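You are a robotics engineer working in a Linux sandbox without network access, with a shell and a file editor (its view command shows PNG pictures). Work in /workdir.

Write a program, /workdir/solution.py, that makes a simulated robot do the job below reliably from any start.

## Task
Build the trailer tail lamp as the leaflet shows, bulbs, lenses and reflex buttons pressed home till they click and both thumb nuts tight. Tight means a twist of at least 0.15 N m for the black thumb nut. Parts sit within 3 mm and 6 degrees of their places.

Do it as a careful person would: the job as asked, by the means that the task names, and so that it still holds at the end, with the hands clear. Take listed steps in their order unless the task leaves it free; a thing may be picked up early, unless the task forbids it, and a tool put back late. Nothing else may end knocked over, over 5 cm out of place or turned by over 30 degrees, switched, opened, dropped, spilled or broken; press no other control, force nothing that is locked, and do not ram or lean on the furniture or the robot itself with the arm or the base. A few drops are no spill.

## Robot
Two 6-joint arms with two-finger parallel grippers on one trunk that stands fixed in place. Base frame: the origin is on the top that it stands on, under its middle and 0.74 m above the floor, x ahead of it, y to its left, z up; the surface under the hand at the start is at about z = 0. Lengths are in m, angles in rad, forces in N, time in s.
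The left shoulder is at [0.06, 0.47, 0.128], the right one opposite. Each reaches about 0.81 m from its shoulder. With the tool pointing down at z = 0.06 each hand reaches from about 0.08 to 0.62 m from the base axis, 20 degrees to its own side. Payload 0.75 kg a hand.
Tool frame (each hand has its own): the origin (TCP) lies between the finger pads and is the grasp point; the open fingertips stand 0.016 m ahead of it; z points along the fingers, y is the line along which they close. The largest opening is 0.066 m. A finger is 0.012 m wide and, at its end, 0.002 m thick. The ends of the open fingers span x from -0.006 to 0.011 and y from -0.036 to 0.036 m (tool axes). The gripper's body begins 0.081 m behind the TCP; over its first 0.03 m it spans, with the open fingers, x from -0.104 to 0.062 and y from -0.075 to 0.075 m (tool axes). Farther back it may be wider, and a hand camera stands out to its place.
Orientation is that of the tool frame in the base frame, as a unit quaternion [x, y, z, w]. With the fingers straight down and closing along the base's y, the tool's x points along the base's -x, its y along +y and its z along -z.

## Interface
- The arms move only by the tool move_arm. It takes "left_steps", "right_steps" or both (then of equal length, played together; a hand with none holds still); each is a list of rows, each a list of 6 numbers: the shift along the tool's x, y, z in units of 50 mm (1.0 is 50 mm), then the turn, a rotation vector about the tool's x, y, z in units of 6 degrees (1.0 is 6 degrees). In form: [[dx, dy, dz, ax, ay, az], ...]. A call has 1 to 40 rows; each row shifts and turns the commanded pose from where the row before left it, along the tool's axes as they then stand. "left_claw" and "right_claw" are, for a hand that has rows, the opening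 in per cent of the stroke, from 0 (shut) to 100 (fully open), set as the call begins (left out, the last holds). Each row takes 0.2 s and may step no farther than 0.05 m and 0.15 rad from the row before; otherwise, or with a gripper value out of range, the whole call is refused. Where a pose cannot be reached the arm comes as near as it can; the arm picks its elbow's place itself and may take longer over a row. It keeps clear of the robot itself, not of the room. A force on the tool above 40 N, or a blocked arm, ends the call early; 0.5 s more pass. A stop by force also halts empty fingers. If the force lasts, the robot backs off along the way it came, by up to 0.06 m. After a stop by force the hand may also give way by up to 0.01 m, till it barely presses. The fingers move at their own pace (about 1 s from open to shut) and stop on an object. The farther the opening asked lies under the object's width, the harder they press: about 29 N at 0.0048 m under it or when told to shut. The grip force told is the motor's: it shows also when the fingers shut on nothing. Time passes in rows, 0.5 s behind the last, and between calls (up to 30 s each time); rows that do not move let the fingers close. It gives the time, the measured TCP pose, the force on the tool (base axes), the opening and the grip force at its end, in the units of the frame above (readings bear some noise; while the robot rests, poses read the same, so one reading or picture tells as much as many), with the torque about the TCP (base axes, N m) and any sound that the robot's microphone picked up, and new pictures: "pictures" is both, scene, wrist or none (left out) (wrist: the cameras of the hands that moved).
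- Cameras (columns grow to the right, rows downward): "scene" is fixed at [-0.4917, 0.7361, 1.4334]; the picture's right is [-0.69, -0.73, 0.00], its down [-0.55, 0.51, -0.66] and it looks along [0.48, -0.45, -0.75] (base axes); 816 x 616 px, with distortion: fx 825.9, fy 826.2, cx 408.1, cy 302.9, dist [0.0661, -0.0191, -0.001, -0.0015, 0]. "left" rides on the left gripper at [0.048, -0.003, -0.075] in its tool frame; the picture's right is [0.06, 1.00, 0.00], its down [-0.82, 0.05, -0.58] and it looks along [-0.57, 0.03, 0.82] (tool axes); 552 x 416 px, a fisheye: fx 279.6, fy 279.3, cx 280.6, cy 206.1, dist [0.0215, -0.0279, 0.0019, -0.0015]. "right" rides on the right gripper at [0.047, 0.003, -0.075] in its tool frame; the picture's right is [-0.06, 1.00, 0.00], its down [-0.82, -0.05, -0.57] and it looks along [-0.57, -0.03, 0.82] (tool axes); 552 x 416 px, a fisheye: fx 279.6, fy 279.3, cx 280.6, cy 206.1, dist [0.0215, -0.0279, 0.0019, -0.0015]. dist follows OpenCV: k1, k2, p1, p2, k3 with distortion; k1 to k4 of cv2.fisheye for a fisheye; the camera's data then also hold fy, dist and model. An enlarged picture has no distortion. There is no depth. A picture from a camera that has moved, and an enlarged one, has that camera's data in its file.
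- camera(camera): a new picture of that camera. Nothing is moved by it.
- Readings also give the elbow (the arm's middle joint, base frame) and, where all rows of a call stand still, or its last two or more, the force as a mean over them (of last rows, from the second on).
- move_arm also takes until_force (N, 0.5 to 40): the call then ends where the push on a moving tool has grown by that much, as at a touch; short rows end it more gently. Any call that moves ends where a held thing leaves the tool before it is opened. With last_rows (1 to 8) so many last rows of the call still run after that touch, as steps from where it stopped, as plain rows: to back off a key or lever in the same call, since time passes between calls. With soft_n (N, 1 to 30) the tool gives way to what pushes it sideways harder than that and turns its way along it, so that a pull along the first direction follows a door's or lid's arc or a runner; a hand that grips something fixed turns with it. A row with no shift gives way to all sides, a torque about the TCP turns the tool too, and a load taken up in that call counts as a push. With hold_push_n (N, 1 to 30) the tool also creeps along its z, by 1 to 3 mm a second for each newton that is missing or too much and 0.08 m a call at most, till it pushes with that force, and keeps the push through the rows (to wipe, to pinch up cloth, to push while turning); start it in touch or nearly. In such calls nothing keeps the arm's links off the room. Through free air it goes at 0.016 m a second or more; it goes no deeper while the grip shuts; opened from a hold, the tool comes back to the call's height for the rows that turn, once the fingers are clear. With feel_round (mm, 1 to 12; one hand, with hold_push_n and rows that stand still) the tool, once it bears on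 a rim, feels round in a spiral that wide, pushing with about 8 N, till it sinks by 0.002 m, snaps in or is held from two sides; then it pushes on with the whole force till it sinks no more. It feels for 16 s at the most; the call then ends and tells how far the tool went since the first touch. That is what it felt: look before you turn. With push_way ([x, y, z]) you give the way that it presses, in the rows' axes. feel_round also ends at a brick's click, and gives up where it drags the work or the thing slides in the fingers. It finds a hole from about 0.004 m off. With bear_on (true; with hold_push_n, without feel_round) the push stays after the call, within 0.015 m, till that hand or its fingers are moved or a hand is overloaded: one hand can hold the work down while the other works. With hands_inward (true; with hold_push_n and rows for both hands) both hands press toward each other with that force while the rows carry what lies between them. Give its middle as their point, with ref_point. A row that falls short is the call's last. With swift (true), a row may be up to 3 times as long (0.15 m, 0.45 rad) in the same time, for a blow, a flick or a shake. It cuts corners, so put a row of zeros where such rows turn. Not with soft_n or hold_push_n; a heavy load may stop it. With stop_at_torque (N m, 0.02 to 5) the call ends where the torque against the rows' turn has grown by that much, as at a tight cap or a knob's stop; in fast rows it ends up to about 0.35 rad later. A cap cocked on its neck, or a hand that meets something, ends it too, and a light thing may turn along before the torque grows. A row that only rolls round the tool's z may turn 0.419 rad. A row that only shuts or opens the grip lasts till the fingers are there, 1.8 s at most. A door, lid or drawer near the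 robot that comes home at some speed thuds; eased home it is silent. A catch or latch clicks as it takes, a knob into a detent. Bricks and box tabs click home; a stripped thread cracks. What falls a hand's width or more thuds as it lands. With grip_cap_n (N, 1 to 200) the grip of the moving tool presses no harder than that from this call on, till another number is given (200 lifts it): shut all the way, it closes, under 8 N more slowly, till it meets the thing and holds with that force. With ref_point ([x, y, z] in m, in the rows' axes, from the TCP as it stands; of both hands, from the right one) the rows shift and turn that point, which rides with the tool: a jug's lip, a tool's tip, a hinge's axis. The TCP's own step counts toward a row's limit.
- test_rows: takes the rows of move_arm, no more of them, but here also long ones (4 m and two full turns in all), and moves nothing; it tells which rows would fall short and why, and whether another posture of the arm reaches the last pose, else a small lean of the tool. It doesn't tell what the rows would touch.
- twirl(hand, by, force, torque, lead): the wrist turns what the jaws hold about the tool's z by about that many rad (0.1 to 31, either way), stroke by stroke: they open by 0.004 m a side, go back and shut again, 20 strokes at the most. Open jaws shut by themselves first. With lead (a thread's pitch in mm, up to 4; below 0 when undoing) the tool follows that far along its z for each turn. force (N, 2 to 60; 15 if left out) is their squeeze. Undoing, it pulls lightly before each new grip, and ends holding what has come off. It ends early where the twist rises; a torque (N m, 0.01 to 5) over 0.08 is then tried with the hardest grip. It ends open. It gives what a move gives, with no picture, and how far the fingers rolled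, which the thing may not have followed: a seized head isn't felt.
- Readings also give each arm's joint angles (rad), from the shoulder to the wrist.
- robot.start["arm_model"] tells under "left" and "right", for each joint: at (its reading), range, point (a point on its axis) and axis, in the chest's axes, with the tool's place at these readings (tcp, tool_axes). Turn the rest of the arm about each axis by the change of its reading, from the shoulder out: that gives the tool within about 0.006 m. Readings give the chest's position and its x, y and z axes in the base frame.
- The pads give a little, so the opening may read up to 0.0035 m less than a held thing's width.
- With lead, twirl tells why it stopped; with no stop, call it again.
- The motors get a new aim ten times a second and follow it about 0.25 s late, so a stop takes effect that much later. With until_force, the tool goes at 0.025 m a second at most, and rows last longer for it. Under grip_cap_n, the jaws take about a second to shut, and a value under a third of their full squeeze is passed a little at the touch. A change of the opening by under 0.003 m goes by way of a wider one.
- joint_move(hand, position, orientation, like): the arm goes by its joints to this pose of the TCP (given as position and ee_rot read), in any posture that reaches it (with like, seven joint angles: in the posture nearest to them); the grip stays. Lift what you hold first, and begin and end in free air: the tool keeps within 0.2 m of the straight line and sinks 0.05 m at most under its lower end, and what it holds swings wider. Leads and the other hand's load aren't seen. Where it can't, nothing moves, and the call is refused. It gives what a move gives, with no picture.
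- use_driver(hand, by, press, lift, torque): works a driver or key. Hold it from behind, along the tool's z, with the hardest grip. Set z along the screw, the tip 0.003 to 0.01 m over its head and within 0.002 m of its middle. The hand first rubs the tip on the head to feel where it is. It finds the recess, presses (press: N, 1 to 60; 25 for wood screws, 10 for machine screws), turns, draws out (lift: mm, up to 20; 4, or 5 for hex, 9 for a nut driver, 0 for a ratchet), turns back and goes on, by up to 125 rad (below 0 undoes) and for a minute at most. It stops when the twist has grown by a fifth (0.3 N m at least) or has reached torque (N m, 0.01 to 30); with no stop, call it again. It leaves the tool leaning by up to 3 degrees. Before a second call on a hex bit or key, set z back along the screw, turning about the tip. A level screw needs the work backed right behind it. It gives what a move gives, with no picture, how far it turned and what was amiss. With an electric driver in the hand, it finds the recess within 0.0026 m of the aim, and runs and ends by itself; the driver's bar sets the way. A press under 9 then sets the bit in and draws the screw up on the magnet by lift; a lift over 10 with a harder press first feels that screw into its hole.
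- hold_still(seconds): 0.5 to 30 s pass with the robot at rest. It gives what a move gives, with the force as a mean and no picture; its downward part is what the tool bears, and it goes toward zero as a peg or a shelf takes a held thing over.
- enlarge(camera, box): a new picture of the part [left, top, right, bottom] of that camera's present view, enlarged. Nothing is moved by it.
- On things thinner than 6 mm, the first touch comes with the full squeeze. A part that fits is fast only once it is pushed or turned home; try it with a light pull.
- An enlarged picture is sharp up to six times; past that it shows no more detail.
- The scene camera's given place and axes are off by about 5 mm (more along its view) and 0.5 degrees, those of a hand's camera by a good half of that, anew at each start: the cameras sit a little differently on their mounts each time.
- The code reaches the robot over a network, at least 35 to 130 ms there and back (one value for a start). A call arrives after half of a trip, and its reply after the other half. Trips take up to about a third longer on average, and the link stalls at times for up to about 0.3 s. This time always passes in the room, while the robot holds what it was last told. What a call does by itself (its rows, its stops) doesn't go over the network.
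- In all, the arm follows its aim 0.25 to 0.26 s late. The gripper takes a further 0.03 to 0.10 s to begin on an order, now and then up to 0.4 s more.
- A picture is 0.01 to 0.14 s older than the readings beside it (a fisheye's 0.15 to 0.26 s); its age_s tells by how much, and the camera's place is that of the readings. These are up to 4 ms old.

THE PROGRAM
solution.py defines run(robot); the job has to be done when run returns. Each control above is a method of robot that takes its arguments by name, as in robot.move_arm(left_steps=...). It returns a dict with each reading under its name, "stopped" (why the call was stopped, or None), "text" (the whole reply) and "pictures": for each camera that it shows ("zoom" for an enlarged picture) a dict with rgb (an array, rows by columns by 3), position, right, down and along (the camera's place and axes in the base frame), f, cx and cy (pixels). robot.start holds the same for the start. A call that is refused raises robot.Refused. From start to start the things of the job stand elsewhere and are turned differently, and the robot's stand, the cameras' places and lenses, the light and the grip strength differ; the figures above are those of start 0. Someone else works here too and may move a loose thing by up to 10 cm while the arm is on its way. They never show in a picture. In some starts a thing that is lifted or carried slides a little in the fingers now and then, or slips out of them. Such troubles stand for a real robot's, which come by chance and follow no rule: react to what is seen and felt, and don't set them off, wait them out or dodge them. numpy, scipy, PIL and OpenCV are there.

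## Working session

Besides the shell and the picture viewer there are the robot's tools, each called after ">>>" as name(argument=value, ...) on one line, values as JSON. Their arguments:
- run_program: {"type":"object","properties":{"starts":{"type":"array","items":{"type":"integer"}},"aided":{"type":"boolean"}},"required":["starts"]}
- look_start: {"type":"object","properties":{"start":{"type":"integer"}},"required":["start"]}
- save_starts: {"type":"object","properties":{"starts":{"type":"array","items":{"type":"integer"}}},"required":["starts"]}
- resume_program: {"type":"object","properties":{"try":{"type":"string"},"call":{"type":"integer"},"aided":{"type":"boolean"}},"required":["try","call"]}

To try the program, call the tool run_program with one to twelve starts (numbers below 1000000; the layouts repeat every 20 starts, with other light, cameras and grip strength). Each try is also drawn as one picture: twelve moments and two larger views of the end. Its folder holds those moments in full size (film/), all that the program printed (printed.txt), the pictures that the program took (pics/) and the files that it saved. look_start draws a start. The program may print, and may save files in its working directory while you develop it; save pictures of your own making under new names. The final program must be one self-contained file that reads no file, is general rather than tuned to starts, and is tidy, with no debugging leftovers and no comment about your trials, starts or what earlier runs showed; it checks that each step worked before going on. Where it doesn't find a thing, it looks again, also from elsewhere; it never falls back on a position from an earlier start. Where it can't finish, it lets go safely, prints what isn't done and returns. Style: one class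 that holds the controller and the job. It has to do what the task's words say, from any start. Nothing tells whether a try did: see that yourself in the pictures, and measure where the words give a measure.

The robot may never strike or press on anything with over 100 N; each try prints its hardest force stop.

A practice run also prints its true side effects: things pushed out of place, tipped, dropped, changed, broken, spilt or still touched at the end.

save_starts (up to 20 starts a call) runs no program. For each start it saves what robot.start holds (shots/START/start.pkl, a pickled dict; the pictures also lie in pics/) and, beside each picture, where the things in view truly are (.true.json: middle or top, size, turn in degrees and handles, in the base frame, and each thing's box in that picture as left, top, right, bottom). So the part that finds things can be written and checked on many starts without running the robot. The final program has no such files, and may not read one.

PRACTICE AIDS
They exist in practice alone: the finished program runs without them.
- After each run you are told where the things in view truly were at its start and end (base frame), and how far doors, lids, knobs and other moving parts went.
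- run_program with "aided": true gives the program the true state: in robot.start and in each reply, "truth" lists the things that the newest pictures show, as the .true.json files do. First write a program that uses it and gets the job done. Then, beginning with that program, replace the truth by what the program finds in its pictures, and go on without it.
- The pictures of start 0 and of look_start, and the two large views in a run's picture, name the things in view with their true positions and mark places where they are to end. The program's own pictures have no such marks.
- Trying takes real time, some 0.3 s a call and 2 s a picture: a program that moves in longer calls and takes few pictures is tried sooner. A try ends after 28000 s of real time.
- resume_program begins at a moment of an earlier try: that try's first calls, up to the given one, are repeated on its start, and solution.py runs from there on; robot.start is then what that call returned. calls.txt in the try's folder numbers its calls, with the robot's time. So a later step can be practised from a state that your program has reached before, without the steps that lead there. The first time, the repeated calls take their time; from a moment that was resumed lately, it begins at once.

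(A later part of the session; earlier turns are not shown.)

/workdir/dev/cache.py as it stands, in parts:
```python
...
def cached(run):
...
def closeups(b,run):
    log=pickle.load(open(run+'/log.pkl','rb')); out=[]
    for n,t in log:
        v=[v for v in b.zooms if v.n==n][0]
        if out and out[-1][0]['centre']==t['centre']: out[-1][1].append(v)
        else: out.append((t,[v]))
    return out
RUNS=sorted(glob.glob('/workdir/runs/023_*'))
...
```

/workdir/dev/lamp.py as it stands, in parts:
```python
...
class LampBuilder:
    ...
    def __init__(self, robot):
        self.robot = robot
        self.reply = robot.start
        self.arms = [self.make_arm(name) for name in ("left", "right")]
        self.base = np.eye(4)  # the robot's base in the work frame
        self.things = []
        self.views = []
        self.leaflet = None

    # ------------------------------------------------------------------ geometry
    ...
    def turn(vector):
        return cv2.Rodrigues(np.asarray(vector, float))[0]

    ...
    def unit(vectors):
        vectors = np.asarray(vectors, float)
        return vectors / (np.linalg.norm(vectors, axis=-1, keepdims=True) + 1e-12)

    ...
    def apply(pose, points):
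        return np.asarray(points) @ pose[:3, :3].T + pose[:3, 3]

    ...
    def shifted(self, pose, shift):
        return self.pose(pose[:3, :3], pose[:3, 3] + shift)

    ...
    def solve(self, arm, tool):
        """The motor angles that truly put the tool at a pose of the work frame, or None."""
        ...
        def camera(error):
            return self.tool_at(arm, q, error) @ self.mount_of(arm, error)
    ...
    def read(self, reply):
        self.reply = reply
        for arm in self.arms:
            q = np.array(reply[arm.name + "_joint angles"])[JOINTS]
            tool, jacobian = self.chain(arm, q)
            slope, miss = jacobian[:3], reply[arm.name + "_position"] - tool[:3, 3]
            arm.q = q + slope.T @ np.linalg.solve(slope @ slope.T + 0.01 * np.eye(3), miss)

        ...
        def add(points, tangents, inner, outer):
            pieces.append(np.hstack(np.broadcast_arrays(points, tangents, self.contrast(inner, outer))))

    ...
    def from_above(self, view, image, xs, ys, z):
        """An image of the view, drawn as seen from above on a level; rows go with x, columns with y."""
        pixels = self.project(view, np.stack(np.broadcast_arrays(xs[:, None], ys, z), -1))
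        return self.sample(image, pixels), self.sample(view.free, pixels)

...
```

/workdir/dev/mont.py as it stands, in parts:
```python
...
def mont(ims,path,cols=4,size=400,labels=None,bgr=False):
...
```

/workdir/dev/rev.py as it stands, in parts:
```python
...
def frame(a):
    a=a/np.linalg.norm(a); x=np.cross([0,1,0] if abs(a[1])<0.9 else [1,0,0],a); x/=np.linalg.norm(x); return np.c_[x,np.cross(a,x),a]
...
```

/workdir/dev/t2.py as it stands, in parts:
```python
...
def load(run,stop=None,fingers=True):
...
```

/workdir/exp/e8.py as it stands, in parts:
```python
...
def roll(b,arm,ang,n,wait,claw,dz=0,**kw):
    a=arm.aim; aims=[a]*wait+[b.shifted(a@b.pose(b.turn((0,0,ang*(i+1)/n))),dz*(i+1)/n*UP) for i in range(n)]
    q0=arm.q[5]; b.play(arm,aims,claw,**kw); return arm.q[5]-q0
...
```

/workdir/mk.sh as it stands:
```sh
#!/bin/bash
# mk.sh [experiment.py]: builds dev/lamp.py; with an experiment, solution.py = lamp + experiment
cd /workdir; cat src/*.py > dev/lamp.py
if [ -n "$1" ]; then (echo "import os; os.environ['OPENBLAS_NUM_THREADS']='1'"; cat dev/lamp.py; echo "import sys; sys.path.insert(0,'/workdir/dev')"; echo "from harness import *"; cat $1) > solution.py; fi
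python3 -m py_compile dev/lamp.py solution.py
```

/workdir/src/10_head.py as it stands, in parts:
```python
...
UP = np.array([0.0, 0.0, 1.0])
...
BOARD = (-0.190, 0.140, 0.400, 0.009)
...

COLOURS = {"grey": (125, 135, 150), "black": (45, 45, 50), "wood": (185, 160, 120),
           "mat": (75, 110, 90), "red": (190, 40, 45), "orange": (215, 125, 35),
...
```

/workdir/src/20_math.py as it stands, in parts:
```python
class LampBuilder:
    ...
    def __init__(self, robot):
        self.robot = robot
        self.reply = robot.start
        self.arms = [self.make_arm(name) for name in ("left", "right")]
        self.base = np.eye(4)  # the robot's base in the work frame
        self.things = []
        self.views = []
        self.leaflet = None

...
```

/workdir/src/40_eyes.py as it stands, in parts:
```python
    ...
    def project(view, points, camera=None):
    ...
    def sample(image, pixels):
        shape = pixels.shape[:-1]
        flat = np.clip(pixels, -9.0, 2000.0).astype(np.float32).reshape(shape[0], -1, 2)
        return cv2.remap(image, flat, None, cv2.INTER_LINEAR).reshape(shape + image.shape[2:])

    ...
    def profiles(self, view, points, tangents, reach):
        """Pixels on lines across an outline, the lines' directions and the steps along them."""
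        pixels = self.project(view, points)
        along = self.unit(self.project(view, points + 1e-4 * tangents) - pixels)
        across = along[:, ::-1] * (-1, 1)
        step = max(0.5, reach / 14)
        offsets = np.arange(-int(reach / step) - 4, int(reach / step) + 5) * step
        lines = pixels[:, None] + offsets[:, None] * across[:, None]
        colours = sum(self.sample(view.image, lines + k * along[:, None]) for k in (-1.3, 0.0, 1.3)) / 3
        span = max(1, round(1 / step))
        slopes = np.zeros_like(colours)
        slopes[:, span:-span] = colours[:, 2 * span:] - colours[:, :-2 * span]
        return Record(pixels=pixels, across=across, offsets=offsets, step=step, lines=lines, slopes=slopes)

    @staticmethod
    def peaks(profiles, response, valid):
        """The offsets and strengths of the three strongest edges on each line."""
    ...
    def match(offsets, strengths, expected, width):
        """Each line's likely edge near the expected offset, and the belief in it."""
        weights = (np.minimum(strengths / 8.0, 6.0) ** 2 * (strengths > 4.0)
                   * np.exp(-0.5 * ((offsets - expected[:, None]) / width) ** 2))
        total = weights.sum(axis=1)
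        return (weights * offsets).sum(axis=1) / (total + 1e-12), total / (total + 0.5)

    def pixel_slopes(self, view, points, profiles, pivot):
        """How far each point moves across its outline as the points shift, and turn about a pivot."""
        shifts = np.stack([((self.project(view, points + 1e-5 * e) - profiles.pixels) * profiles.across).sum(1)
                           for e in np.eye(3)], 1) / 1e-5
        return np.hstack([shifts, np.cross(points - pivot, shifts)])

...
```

View /workdir/pics/m.png

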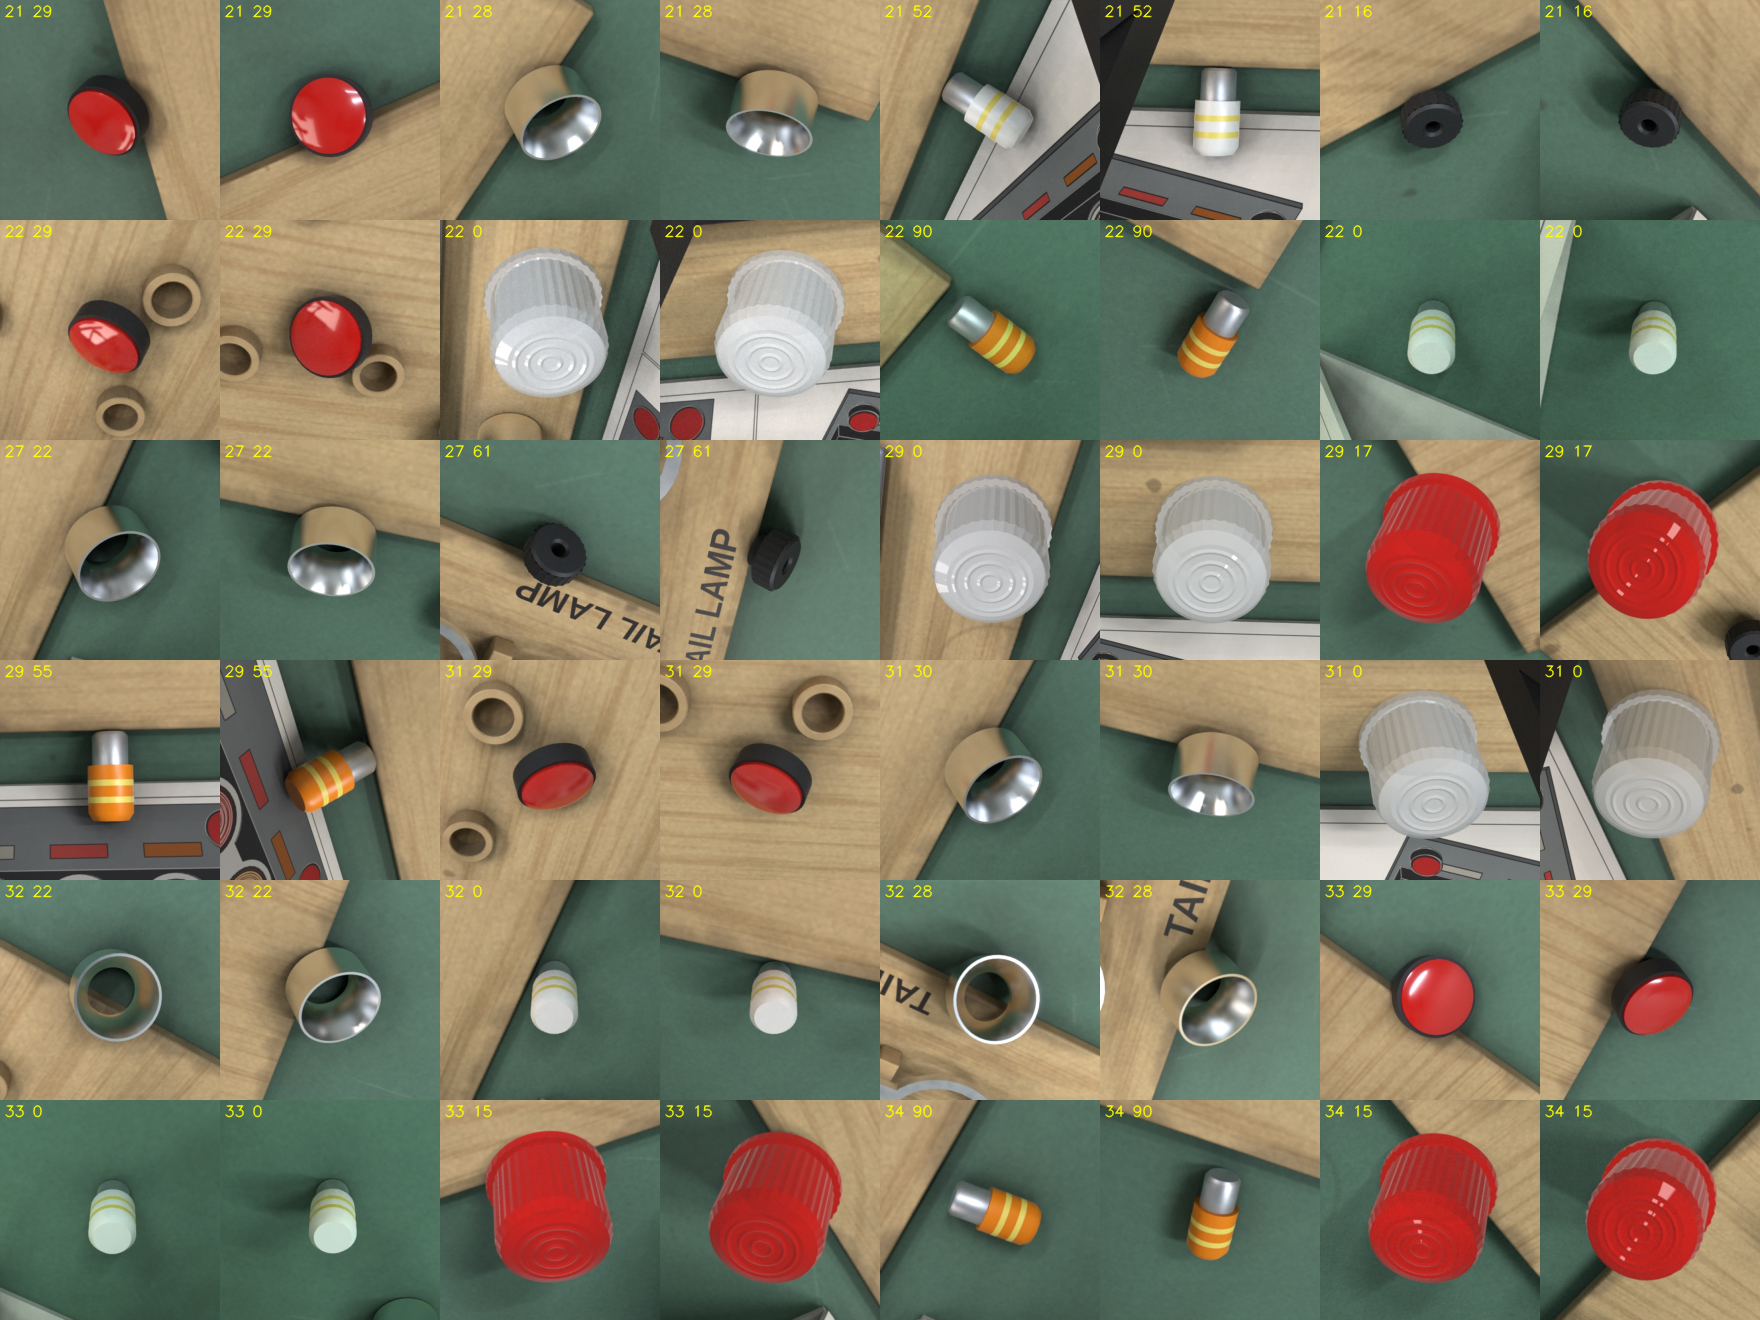

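```bash
cd /workdir && cat > dev/s1.py <<'EOF'
from cache import *
ims=[]
for r in [RUNS[0],RUNS[5]]:
    b=cached(r)
    xs=np.arange(-0.26,0.33,0.001); ys=np.arange(-0.52,0.52,0.001); acc=[]
    for v in b.views:
        c,f=b.from_above(v,v.image,xs,ys,0.025)
        d=np.hypot(xs[:,None]-v.camera[0,3],ys-v.camera[1,3]); w=(f>0.99)*np.exp(-d/0.01); acc.append((c*w[...,None],w,(f>0.99)*(d<0.22)))
    im=np.clip(sum(a[0] for a in acc)/(sum(a[1] for a in acc)[...,None]+1e-30),0,255).astype(np.uint8)
    n=sum(a[2].astype(int) for a in acc); cov=cv2.applyColorMap(np.clip(n*40,0,255).astype(np.uint8),cv2.COLORMAP_JET)[:,:,::-1]
    ims.append(np.hstack([im,cv2.resize(cov,(700,im.shape[0]))]))
cv2.imwrite('pics/m.png',np.vstack(ims)[:,:,::-1])
EOF
python3 dev/s1.py
```

```text
(no output)
```

View /workdir/pics/m.png

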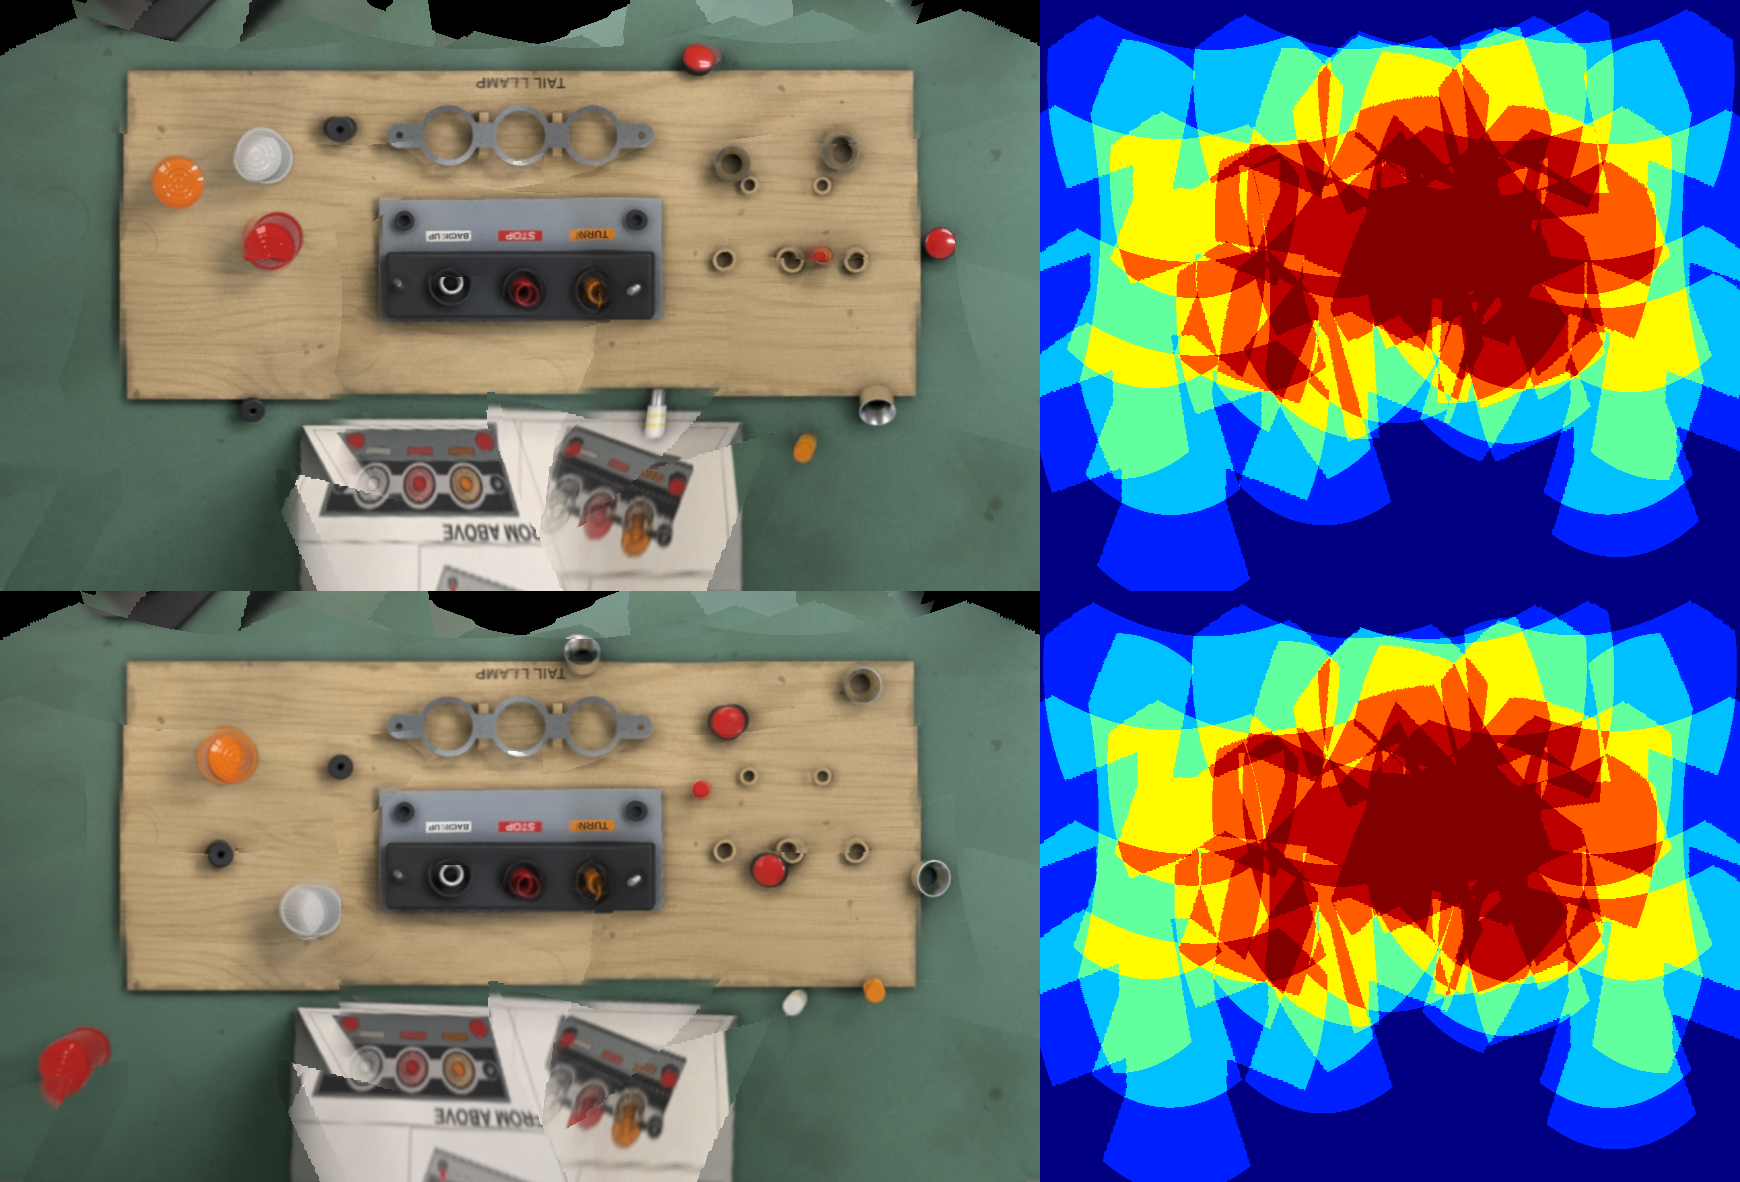

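```bash
cd /workdir && python3 - <<'EOF'
import re
s=open('src/10_head.py').read()
s=s.replace('''COLOURS = {''','''CUPS = [(-0.0757, 0.229, 0.010), (-0.0757, 0.300, 0.010),
        (0.0, 0.204, 0.0125), (0.0, 0.270, 0.0125), (0.0, 0.335, 0.0125)]

# A round part's section in mm, as corners (radius, height, paint of the face that begins there).
# A corner draws a line where the paint changes. "tint" is the part's own colour.
SECTIONS = {
    "bowl": [(11.0, 0.0, "foot"), (18.0, 0.0, "foot"), (18.0, 20.0, "rim"), (16.6, 20.0, "mirror"),
             (11.0, 4.0, "hole")],
    "bulb": [(0.0, 0.0, "metal"), (5.9, 0.0, "metal"), (7.5, 1.6, "metal"), (7.5, 14.1, "tint"),
             (9.55, 14.1, "tint"), (9.55, 20.2, "yellow"), (9.55, 22.7, "tint"), (9.55, 27.2, "yellow"),
             (9.55, 29.7, "tint"), (9.55, 34.1, "tint"), (7.5, 37.2, "tint"), (0.0, 37.2, "tint")],
    "lens": [(21.0, 0.0, "tint"), (27.0, 0.0, "tint"), (27.0, 4.2, "tint"), (23.7, 4.2, "tint"),
             (23.7, 37.5, "tint"), (20.0, 43.0, "tint"), (0.0, 43.0, "tint"), (0.0, 39.0, "tint"),
             (21.0, 37.0, "tint")],
    "nut": [(3.2, 0.0, "black"), (6.8, 0.0, "black"), (6.8, 5.8, "black"), (12.6, 5.8, "black"),
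            (12.6, 14.5, "black"), (11.6, 15.5, "black"), (3.2, 15.5, "hole")],
    "button": [(0.0, 0.0, "black"), (6.5, 0.0, "black"), (6.5, 7.5, "black"), (16.8, 7.5, "black"),
               (16.8, 17.5, "black"), (15.6, 17.5, "tint"), (11.0, 18.7, "tint"), (0.0, 19.0, "tint")]}

COLOURS = {''')
s=s.replace("        self.things = []\n","        self.shapes = {kind: self.make_shape(kind) for kind in SECTIONS}\n        self.housing = np.eye(4)\n        self.things = []\n").replace("        self.leaflet = None\n","")
open('src/10_head.py','w').write(s)
EOF
cat > src/50_parts.py <<'EOF'

    # ------------------------------------------------------------------ the round parts

    @staticmethod
    def circle(radius, height, count):
        angles = (np.arange(count) + 0.5) * 2 * np.pi / count
        return np.c_[radius * np.cos(angles), radius * np.sin(angles), np.full(count, height)]

    def make_shape(self, kind):
        section = np.array([corner[:2] for corner in SECTIONS[kind]]) / 1000.0
        faces = np.roll(section, -1, axis=0) - section
        solid = np.zeros((600, 300), np.uint8)
        cv2.fillPoly(solid, [np.round(section * 1e4).astype(np.int32) + (0, 50)], 1)
        return Record(
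            section=section, faces=faces, normals=self.unit(faces[:, ::-1] * (1, -1)), outlines={},
            paints=[corner[2] for corner in SECTIONS[kind]], solid=cv2.erode(solid, np.ones((5, 5))),
            middle=UP * section[:, 1].max() / 2, points=np.vstack([self.circle(*corner, 20) for corner in section]))

    def trace(self, shape, eye):
        """The outline and the painted faces of a shape that show from an eye in its xz plane."""
        def shown(points):
            way = points[:, None] + np.arange(0.001, 0.05, 0.001)[:, None] * self.unit(eye - points)[:, None]
            rows = np.clip(way[..., 2] * 1e4 + 50, 0, 599).astype(int)
            columns = np.clip(np.hypot(way[..., 0], way[..., 1]) * 1e4, 0, 299).astype(int)
            return ~shape.solid[rows, columns].any(axis=1)

        def facing(face, ring):
            out = self.unit(ring * (1, 1, 0)) * shape.normals[face, 0] + UP * shape.normals[face, 1]
            return (out * self.unit(eye - ring)).sum(axis=1)

        lines, spots, paints = [], [], []
        for k, (corner, face) in enumerate(zip(shape.section, shape.faces)):
            if corner[0] > 0:
                ring = self.circle(*corner, 2 * int(6 + 800 * corner[0]))
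                before, after = facing(k - 1, ring) > 0, facing(k, ring) > 0
                drawn = (before ^ after) | (before & (shape.paints[k] != shape.paints[k - 1]))
                lines.append(np.hstack([ring, self.unit(np.cross(UP, ring))])[drawn])
            if face[1] > 0.002:
                slope = shape.normals[k, 1] / shape.normals[k, 0]
                cosine = (corner[0] - slope * (eye[2] - corner[1])) / eye[0]
                for sine in np.sqrt(max(1 - cosine ** 2, 0.0)) * np.array([1, -1]) * (abs(cosine) < 0.97):
                    if sine:
                        ends = np.array([corner, corner + face]) @ [[cosine, sine, 0], [0, 0, 1]]
                        points = np.linspace(*ends, int(face[1] / 0.0025) + 3)[1:-1]
                        lines.append(np.hstack(np.broadcast_arrays(points, self.unit(ends[1] - ends[0]))))
            for share in (0.35, 0.65):
                radius, height = corner + share * face
                ring = self.circle(radius, height, int(3e5 * radius * np.linalg.norm(face)) + 1)
                spots.append(ring[facing(k, ring) > 0.35])
                paints += [shape.paints[k]] * len(spots[-1])
        lines, spots = np.vstack(lines), np.vstack(spots)
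        lines, clear = lines[shown(lines[:, :3])], shown(spots)
        return Record(points=lines[:, :3], tangents=lines[:, 3:], spots=spots[clear], paints=np.array(paints)[clear])

    def outline_of(self, kind, pose, eye):
        """What shows of a part from a place, in the work frame."""
        shape = self.shapes[kind]
        x, y, z = (eye - pose[:3, 3]) @ pose[:3, :3] - shape.middle
        key = min(max(round(np.arctan2(np.hypot(x, y), z) / 0.035), 1), 89), round(np.log(x * x + y * y + z * z) * 2)
        if key not in shape.outlines:
            way = np.array([np.sin(0.035 * key[0]), 0.0, np.cos(0.035 * key[0])])
            shape.outlines[key] = self.trace(shape, shape.middle + np.exp(key[1] / 4) * way)
        traced, rotation = shape.outlines[key], (pose[:3, :3] @ self.turn(np.arctan2(y, x) * UP)).T
        return Record(points=traced.points @ rotation + pose[:3, 3], tangents=traced.tangents @ rotation,
                      spots=traced.spots @ rotation + pose[:3, 3], paints=traced.paints)

    def middle_of(self, thing):
        return self.apply(thing.pose, self.shapes[thing.kind].middle)

    @staticmethod
    def tints(colours):
        """How far each colour is red, orange, white and black, from 0 to 1."""
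        red, green, blue = np.moveaxis(colours + 6.0, -1, 0)

        def over(value, low, high):
            return np.clip((value - low) / (high - low), 0.0, 1.0)
        spread = np.maximum(np.abs(red - blue), np.abs(red - green)) / green
        redness = over(red / green, 1.35, 1.7)
        yellowness = over((green - blue) / (np.abs(red - blue) + 1.0), 0.15, 0.3)
        return {"red": redness * (1 - yellowness),
                "orange": over(red / blue, 2.0, 2.6) * over(red / green, 1.2, 1.35) * yellowness,
                "white": over(green, 105, 135) * over(spread, 0.26, 0.16),
                "black": over(green, 85, 65) * over(spread, 0.33, 0.2) * over(green / red, 1.3, 1.2)}

    def fit(self, thing, views, widths, prior):
        """Moves a part till its outline lies on the edges in these views, and scores it.

        The widths (m) say how far to look in each round. The prior is the inverse covariance of the
        shift of its middle and of its turn. Each view may slip a little against the others.
        """
        shape, first = self.shapes[thing.kind], None
        count = 6 + 2 * len(views)
        stiffness, moved = np.eye(count) / (0.0005 if len(views) > 1 else 1e-6) ** 2, np.zeros(count)
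        stiffness[:6, :6] = prior
        for width in widths:
            middle, rows = self.middle_of(thing), []
            for number, view in enumerate(views):
                eye, slip = view.camera[:3, 3], moved[6 + 2 * number:8 + 2 * number]
                sideways = np.linalg.svd((middle - eye)[None])[2][1:] if first is None else first[number].sideways
                scale = view.focus[0] / np.linalg.norm(middle - eye)
                outline = self.outline_of(thing.kind, self.shifted(thing.pose, slip @ sideways), eye)
                reach = max(width * scale, 2.0)
                profiles = self.profiles(view, outline.points, outline.tangents, reach)
                valid = self.sample(view.free, profiles.lines) > 0.99
                response = np.linalg.norm(profiles.slopes / np.sqrt(profiles.colours / 160 + 0.1), axis=2)
                slopes = np.zeros((len(valid), count))
                slopes[:, :6] = self.pixel_slopes(view, outline.points, profiles, middle)
                slopes[:, 6 + 2 * number:8 + 2 * number] = slopes[:, :3] @ sideways.T
                rows.append(Record(peaks=self.peaks(profiles, response, valid), slopes=slopes, reach=reach,
                                   seen=valid[:, valid.shape[1] // 2], sideways=sideways, outline=outline))
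            first, step = first or rows, np.zeros(count)
            for narrowing in (0.6, 0.4, 0.3):
                normal, pull = stiffness.copy(), -stiffness @ moved
                for row in rows:
                    edges, row.beliefs = self.match(*row.peaks, row.slopes @ step, narrowing * row.reach)
                    weights = row.beliefs * row.seen / (1.5 * narrowing * row.reach) ** 2
                    normal += row.slopes.T @ (weights[:, None] * row.slopes)
                    pull += row.slopes.T @ (weights * edges)
                step = np.linalg.solve(normal, pull)
            moved += step
            rotation = self.turn(step[3:6]) @ thing.pose[:3, :3]
            thing.pose = self.pose(rotation, middle + step[:3] - rotation @ shape.middle)
        thing.edges = (sum(row.beliefs @ row.seen for row in rows)
                       / sum(max(row.seen.sum(), 0.4 * len(row.seen)) for row in rows))
        thing.paint = self.paint_share(thing, views, [row.outline for row in rows])
        thing.score = thing.edges * min(1.0, 0.3 + thing.paint)
        return thing

    def paint_share(self, thing, views, outlines):
        """The share of a part's faces that has the right colour; a mirror has none of its own."""
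        shares = []
        for view, outline in zip(views, outlines):
            pixels = self.project(view, outline.spots)[:, None]
            tints, free = self.tints(self.sample(view.image, pixels)[:, 0]), self.sample(view.free, pixels)[:, 0] > 0.99
            if thing.kind == "bowl":
                shares += list(1 - sum(tints.values())[free & (outline.paints != "rim")] / 2)
                continue
            for paint, colour in (("tint", thing.colour), ("black", "black")):
                shares += list(tints[colour][free & (outline.paints == paint)])
        return np.mean(shares) if shares else 0.0

    def edge_fields(self, view, point):
        """The edges round a point, by their direction, in a square picture of a pixel for each mm."""
        way = point - view.camera[:3, 3]
        axes = np.linalg.svd(way[None])[2][1:]
        steps = (np.arange(240) - 119.0) * 0.0005
        pixels = self.project(view, point + steps[:, None, None] * axes[0] + steps[:, None] * axes[1])
        scale = view.focus[0] / np.linalg.norm(way) / 2000
        image = cv2.GaussianBlur(view.image, (0, 0), 0.4 * scale) if scale > 1.5 else view.image
        tones = 25 * np.sqrt(self.sample(image, pixels) + 16)
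        free = cv2.erode((self.sample(view.free, pixels) > 0.99).astype(np.float32), np.ones((5, 5)))
        down, right = (cv2.Sobel(tones, -1, k, 1 - k) / 8 for k in (0, 1))
        twice = ((down + 1j * right) ** 2).sum(axis=2) / min(scale, 1.0)
        strength = np.abs(twice) / (np.abs(twice) + 14.0) * free
        fields = np.stack([strength * (0.5 + 0.5 * np.cos(np.angle(twice) - k * np.pi / 4)) ** 2
                           for k in range(8)], axis=2).astype(np.float32)
        fields = cv2.GaussianBlur(cv2.dilate(fields, np.ones((3, 3))), (0, 0), 1.5)[1::2, 1::2]
        fields += 0.3 * (1 - free[1::2, 1::2, None])
        return Record(fields=fields, axes=axes * 1000, eye=view.camera[:3, 3], way=way)

    def guesses(self, kind, point, patches, spread, levels, count):
        """The poses of a part near a point whose outlines meet the most edges, the upright one first."""
        shape, steps = self.shapes[kind], np.arange(-spread, spread + 0.001, 0.002)
        shifts = np.array(list(itertools.product(steps, steps, levels)))
        offsets = [np.round(shifts @ patch.axes.T).astype(int) @ (960, 8) for patch in patches]
        found = []
        for tilt in np.radians(np.arange(0, 181, 15)):
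            for bearing in np.linspace(0, 2 * np.pi, int(24 * np.sin(tilt)) + 1, endpoint=False):
                rotation = self.turn(tilt * np.array([np.cos(bearing), np.sin(bearing), 0.0]))
                middle = np.r_[point[:2], -((shape.points - shape.middle) @ rotation[2]).min()]
                pose, scores = self.pose(rotation, middle - rotation @ shape.middle), 0.0
                for patch, offset in zip(patches, offsets):
                    outline = self.outline_of(kind, self.shifted(pose, np.mean(levels) * UP), patch.eye)
                    rays = outline.points - patch.eye
                    flat = (rays * (patch.way @ patch.way / (rays @ patch.way))[:, None]
                            - np.mean(levels) * UP) @ patch.axes.T
                    across = (outline.tangents @ patch.axes.T) @ (1j, -1)
                    cells = (np.round(flat).astype(int) + 59) @ (960, 8)
                    cells += np.round(np.angle(across) * 8 / np.pi).astype(int) % 8
                    scores = scores + patch.fields.take(cells[:, None] + offset, mode="clip").mean(axis=0)
                found.append((scores.max() + 9 * (tilt == 0), self.shifted(pose, shifts[scores.argmax()])))
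        return [pose for _, pose in sorted(found, key=lambda guess: -guess[0])[:count]]

    def ground_at(self, points):
        x, y = points[..., 0], points[..., 1]
        return BOARD[3] * ((x > BOARD[0]) & (x < BOARD[1]) & (np.abs(y) < BOARD[2]))

    def identify(self, point, views, sorts, spread, count):
        """The best fit near a point among parts of these sorts, each a (kind, colour)."""
        ground = self.ground_at(point + self.circle(0.025, 0.0, 12))
        levels = np.arange(ground.min(), ground.max() + 0.001, 0.0045)
        point = np.r_[point[:2], ground.mean() + 0.014]
        patches = [self.edge_fields(view, point) for view in views]
        prior, fits = np.diag([0.008 ** -2] * 2 + [0.003 ** -2] + [0.25 ** -2] * 3), []
        for kind, colour in sorts:
            for pose in self.guesses(kind, point, patches, spread, levels, count):
                thing = Record(kind=kind, colour=colour, pose=pose, slot=None)
                fits.append(self.fit(thing, views, (0.003, 0.002, 0.0014, 0.001, 0.0007, 0.0007), prior))
        return max(fits, key=lambda thing: thing.score)
EOF
python3 - <<'EOF'
s=open('/workdir/src/40_eyes.py').read()
s=s.replace("return Record(pixels=pixels, across=across, offsets=offsets, step=step, lines=lines, slopes=slopes)","return Record(pixels=pixels, across=across, offsets=offsets, step=step, lines=lines,\n                      colours=colours, slopes=slopes)")
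open('/workdir/src/40_eyes.py','w').write(s)
EOF
./mk.sh; cat > dev/f1.py <<'EOF'
from cache import *
def sort_of(t):
    n=t['name']; k=n.split()[-1]
    return k,{'bowl':None,'nut':'black','button':'red'}.get(k,'orange' if n[0] in 'ao' else 'red' if n[0]=='r' else 'white')
def overlay(b,v,th,crop=None):
    im=np.clip(v.image,0,255).astype(np.uint8).copy(); P=b.project(v,b.outline_of(th.kind,th.pose,v.camera[:3,3]).points)
    c=b.project(v,b.middle_of(th)); s=v.focus[0]/np.linalg.norm(b.middle_of(th)-v.camera[:3,3]); k=300/(s*(crop or 0.075))
    M=np.array([[k,0,150-k*c[0]],[0,k,150-k*c[1]]]); im=cv2.warpAffine(im,M,(300,300),flags=cv2.INTER_AREA if k<1 else cv2.INTER_CUBIC)
    for p in (P-c)*k+150: cv2.circle(im,(int(p[0]*16),int(p[1]*16)),18,(0,255,255),-1,cv2.LINE_AA,4)
    return im
if __name__=='__main__':
  ims=[];lab=[];out=[]; rng=np.random.default_rng(0)
  for r in RUNS:
    b=cached(r)
    for t,vs in closeups(b,r):
        t0=time.time(); th=b.identify(t['c']+rng.normal(0,0.002,3),vs,[sort_of(t)],0.006,8)
        tilt=np.degrees(np.arccos(th.pose[2,2])); e=(b.middle_of(th)-t['c'])*1000; out.append((r,t,th))
        bad=abs(tilt-t['tilt'])>4 or np.abs(e).max()>2.5 or th.score<0.7
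        if bad: print(r[-2:],t['name'],'tilt %d %.0f'%(t['tilt'],tilt),e,'edges %.2f paint %.2f'%(th.edges,th.paint),'%.1fs'%(time.time()-t0)); ims+=[overlay(b,v,th) for v in vs]; lab+=[r[-2:]]*len(vs)
  pickle.dump(out,open('dev/fits.pkl','wb'))
  for k in SECTIONS:
    E=np.array([np.r_[(b.middle_of(th)-t['c'])*1000,np.degrees(np.arccos(th.pose[2,2]))-t['tilt'],th.edges,th.paint] for r,t,th in out if th.kind==k]); print(k,np.median(E,0),E.std(0),E[:,4:].min(0))
  if ims: mont(ims[:36],'pics/m.png',6,280,lab)
EOF
time python3 dev/f1.py
```

```text
Traceback (most recent call last):
  File "/workdir/dev/f1.py", line 16, in <module>
    t0=time.time(); th=b.identify(t['c']+rng.normal(0,0.002,3),vs,[sort_of(t)],0.006,8)
                       ~~~~~~~~~~^^^^^^^^^^^^^^^^^^^^^^^^^^^^^^^^^^^^^^^^^^^^^^^^^^^^^^
  File "/workdir/dev/lamp.py", line 775, in identify
    for pose in self.guesses(kind, point, patches, spread, levels, count):
                ~~~~~~~~~~~~^^^^^^^^^^^^^^^^^^^^^^^^^^^^^^^^^^^^^^^^^^^^^
  File "/workdir/dev/lamp.py", line 742, in guesses
    shape, steps = self.shapes[kind], np.arange(-spread, spread + 0.001, 0.002)
                   ^^^^^^^^^^^
AttributeError: 'LampBuilder' object has no attribute 'shapes'

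real	0m1.852s
user	0m1.628s
sys	0m0.262s
```

```bash
cd /workdir && wc -l src/* && tail -15 src/10_head.py && ls -la dev/lamp.py && grep -n "def __init__" dev/lamp.py
```

```text
   49 src/10_head.py
  172 src/20_math.py
   89 src/30_motion.py
  269 src/40_eyes.py
  199 src/50_parts.py
   65 src/70_job.py
    4 src/90_tail.py
  847 total
             (11.0, 4.0, "hole")],
    "bulb": [(0.0, 0.0, "metal"), (5.9, 0.0, "metal"), (7.5, 1.6, "metal"), (7.5, 14.1, "tint"),
             (9.55, 14.1, "tint"), (9.55, 20.2, "yellow"), (9.55, 22.7, "tint"), (9.55, 27.2, "yellow"),
             (9.55, 29.7, "tint"), (9.55, 34.1, "tint"), (7.5, 37.2, "tint"), (0.0, 37.2, "tint")],
    "lens": [(21.0, 0.0, "tint"), (27.0, 0.0, "tint"), (27.0, 4.2, "tint"), (23.7, 4.2, "tint"),
             (23.7, 37.5, "tint"), (20.0, 43.0, "tint"), (0.0, 43.0, "tint"), (0.0, 39.0, "tint"),
             (21.0, 37.0, "tint")],
    "nut": [(3.2, 0.0, "black"), (6.8, 0.0, "black"), (6.8, 5.8, "black"), (12.6, 5.8, "black"),
            (12.6, 14.5, "black"), (11.6, 15.5, "black"), (3.2, 15.5, "hole")],
    "button": [(0.0, 0.0, "black"), (6.5, 0.0, "black"), (6.5, 7.5, "black"), (16.8, 7.5, "black"),
               (16.8, 17.5, "black"), (15.6, 17.5, "tint"), (11.0, 18.7, "tint"), (0.0, 19.0, "tint")]}

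COLOURS = {"grey": (125, 135, 150), "black": (45, 45, 50), "wood": (185, 160, 120),
           "mat": (75, 110, 90), "red": (190, 40, 45), "orange": (215, 125, 35),
           "white": (215, 215, 215), "hole": (15, 15, 15)}
-rw-r--r-- 1 agent agent 47359 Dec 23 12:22 dev/lamp.py
55:    def __init__(self, robot):
```

```bash
cd /workdir && python3 - <<'EOF'
s=open('src/20_math.py').read()
s=s.replace("        self.things = []\n","        self.shapes = {kind: self.make_shape(kind) for kind in SECTIONS}\n        self.housing = np.eye(4)\n        self.things = []\n").replace("        self.leaflet = None\n","").replace("        self.base = np.eye(4)  # the robot's base in the work frame\n","")
open('src/20_math.py','w').write(s)
EOF
./mk.sh; time python3 dev/f1.py
```

```text
22 silver reflector bowl tilt 0 1 [-0.1   0.22  2.5 ] edges 0.90 paint 0.88 0.2s
bowl [0.39 0.14 1.72 0.94 0.9  0.93] [0.27 0.41 0.48 0.76 0.02 0.04] [0.86 0.82]
bulb [0.56 0.14 0.5  0.21 0.98 1.  ] [0.47 0.47 1.17 0.12 0.   0.02] [0.97 0.9 ]
lens [0.2  0.14 0.74 0.18 0.91 0.99] [0.41 0.35 0.42 0.32 0.03 0.03] [0.85 0.92]
nut [0.51 0.38 0.51 2.76 0.97 0.92] [0.37 0.49 0.54 1.95 0.02 0.07] [0.9  0.78]
button [0.25 0.32 0.57 1.27 0.97 0.93] [0.35 0.31 0.46 0.64 0.01 0.02] [0.94 0.9 ]
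real	0m40.184s
user	0m39.549s
sys	0m0.500s
```

```bash
cd /workdir && cat > dev/f2.py <<'EOF'
from f1 import *
out=pickle.load(open('dev/fits.pkl','rb')); ims=[]
want=[('21','bowl',28),('32','bowl',28),('27','bowl',0),('29','lens',17),('22','lens',0),('27','nut',61),('34','nut',90),('21','nut',0),('31','button',29),('22','bulb',90)]
for r in RUNS:
    if not any(r.endswith(w[0]) for w in want): continue
    b=cached(r); done=set()
    for (t,vs),(_,_,th) in zip(closeups(b,r),[o for o in out if o[0]==r]):
        w=(r[-2:],th.kind,t['tilt'])
        if w in want and w not in done:
            done.add(w)
            for v in vs:
                if th.kind=='nut': v.image=np.sqrt(v.image*255)
                ims.append(overlay(b,v,th,{'lens':0.075,'nut':0.04}.get(th.kind,0.052)))
mont(ims,'pics/m.png',5,360)
EOF
sed -i 's/k=300\/(s/k=400\/(s/; s/150-k\*c\[0\]/200-k*c[0]/; s/150-k\*c\[1\]/200-k*c[1]/; s/(300,300),flags/(400,400),flags/; s/(P-c)\*k+150/(P-c)*k+200/' dev/f1.py; python3 dev/f2.py
```

```text
(no output)
```

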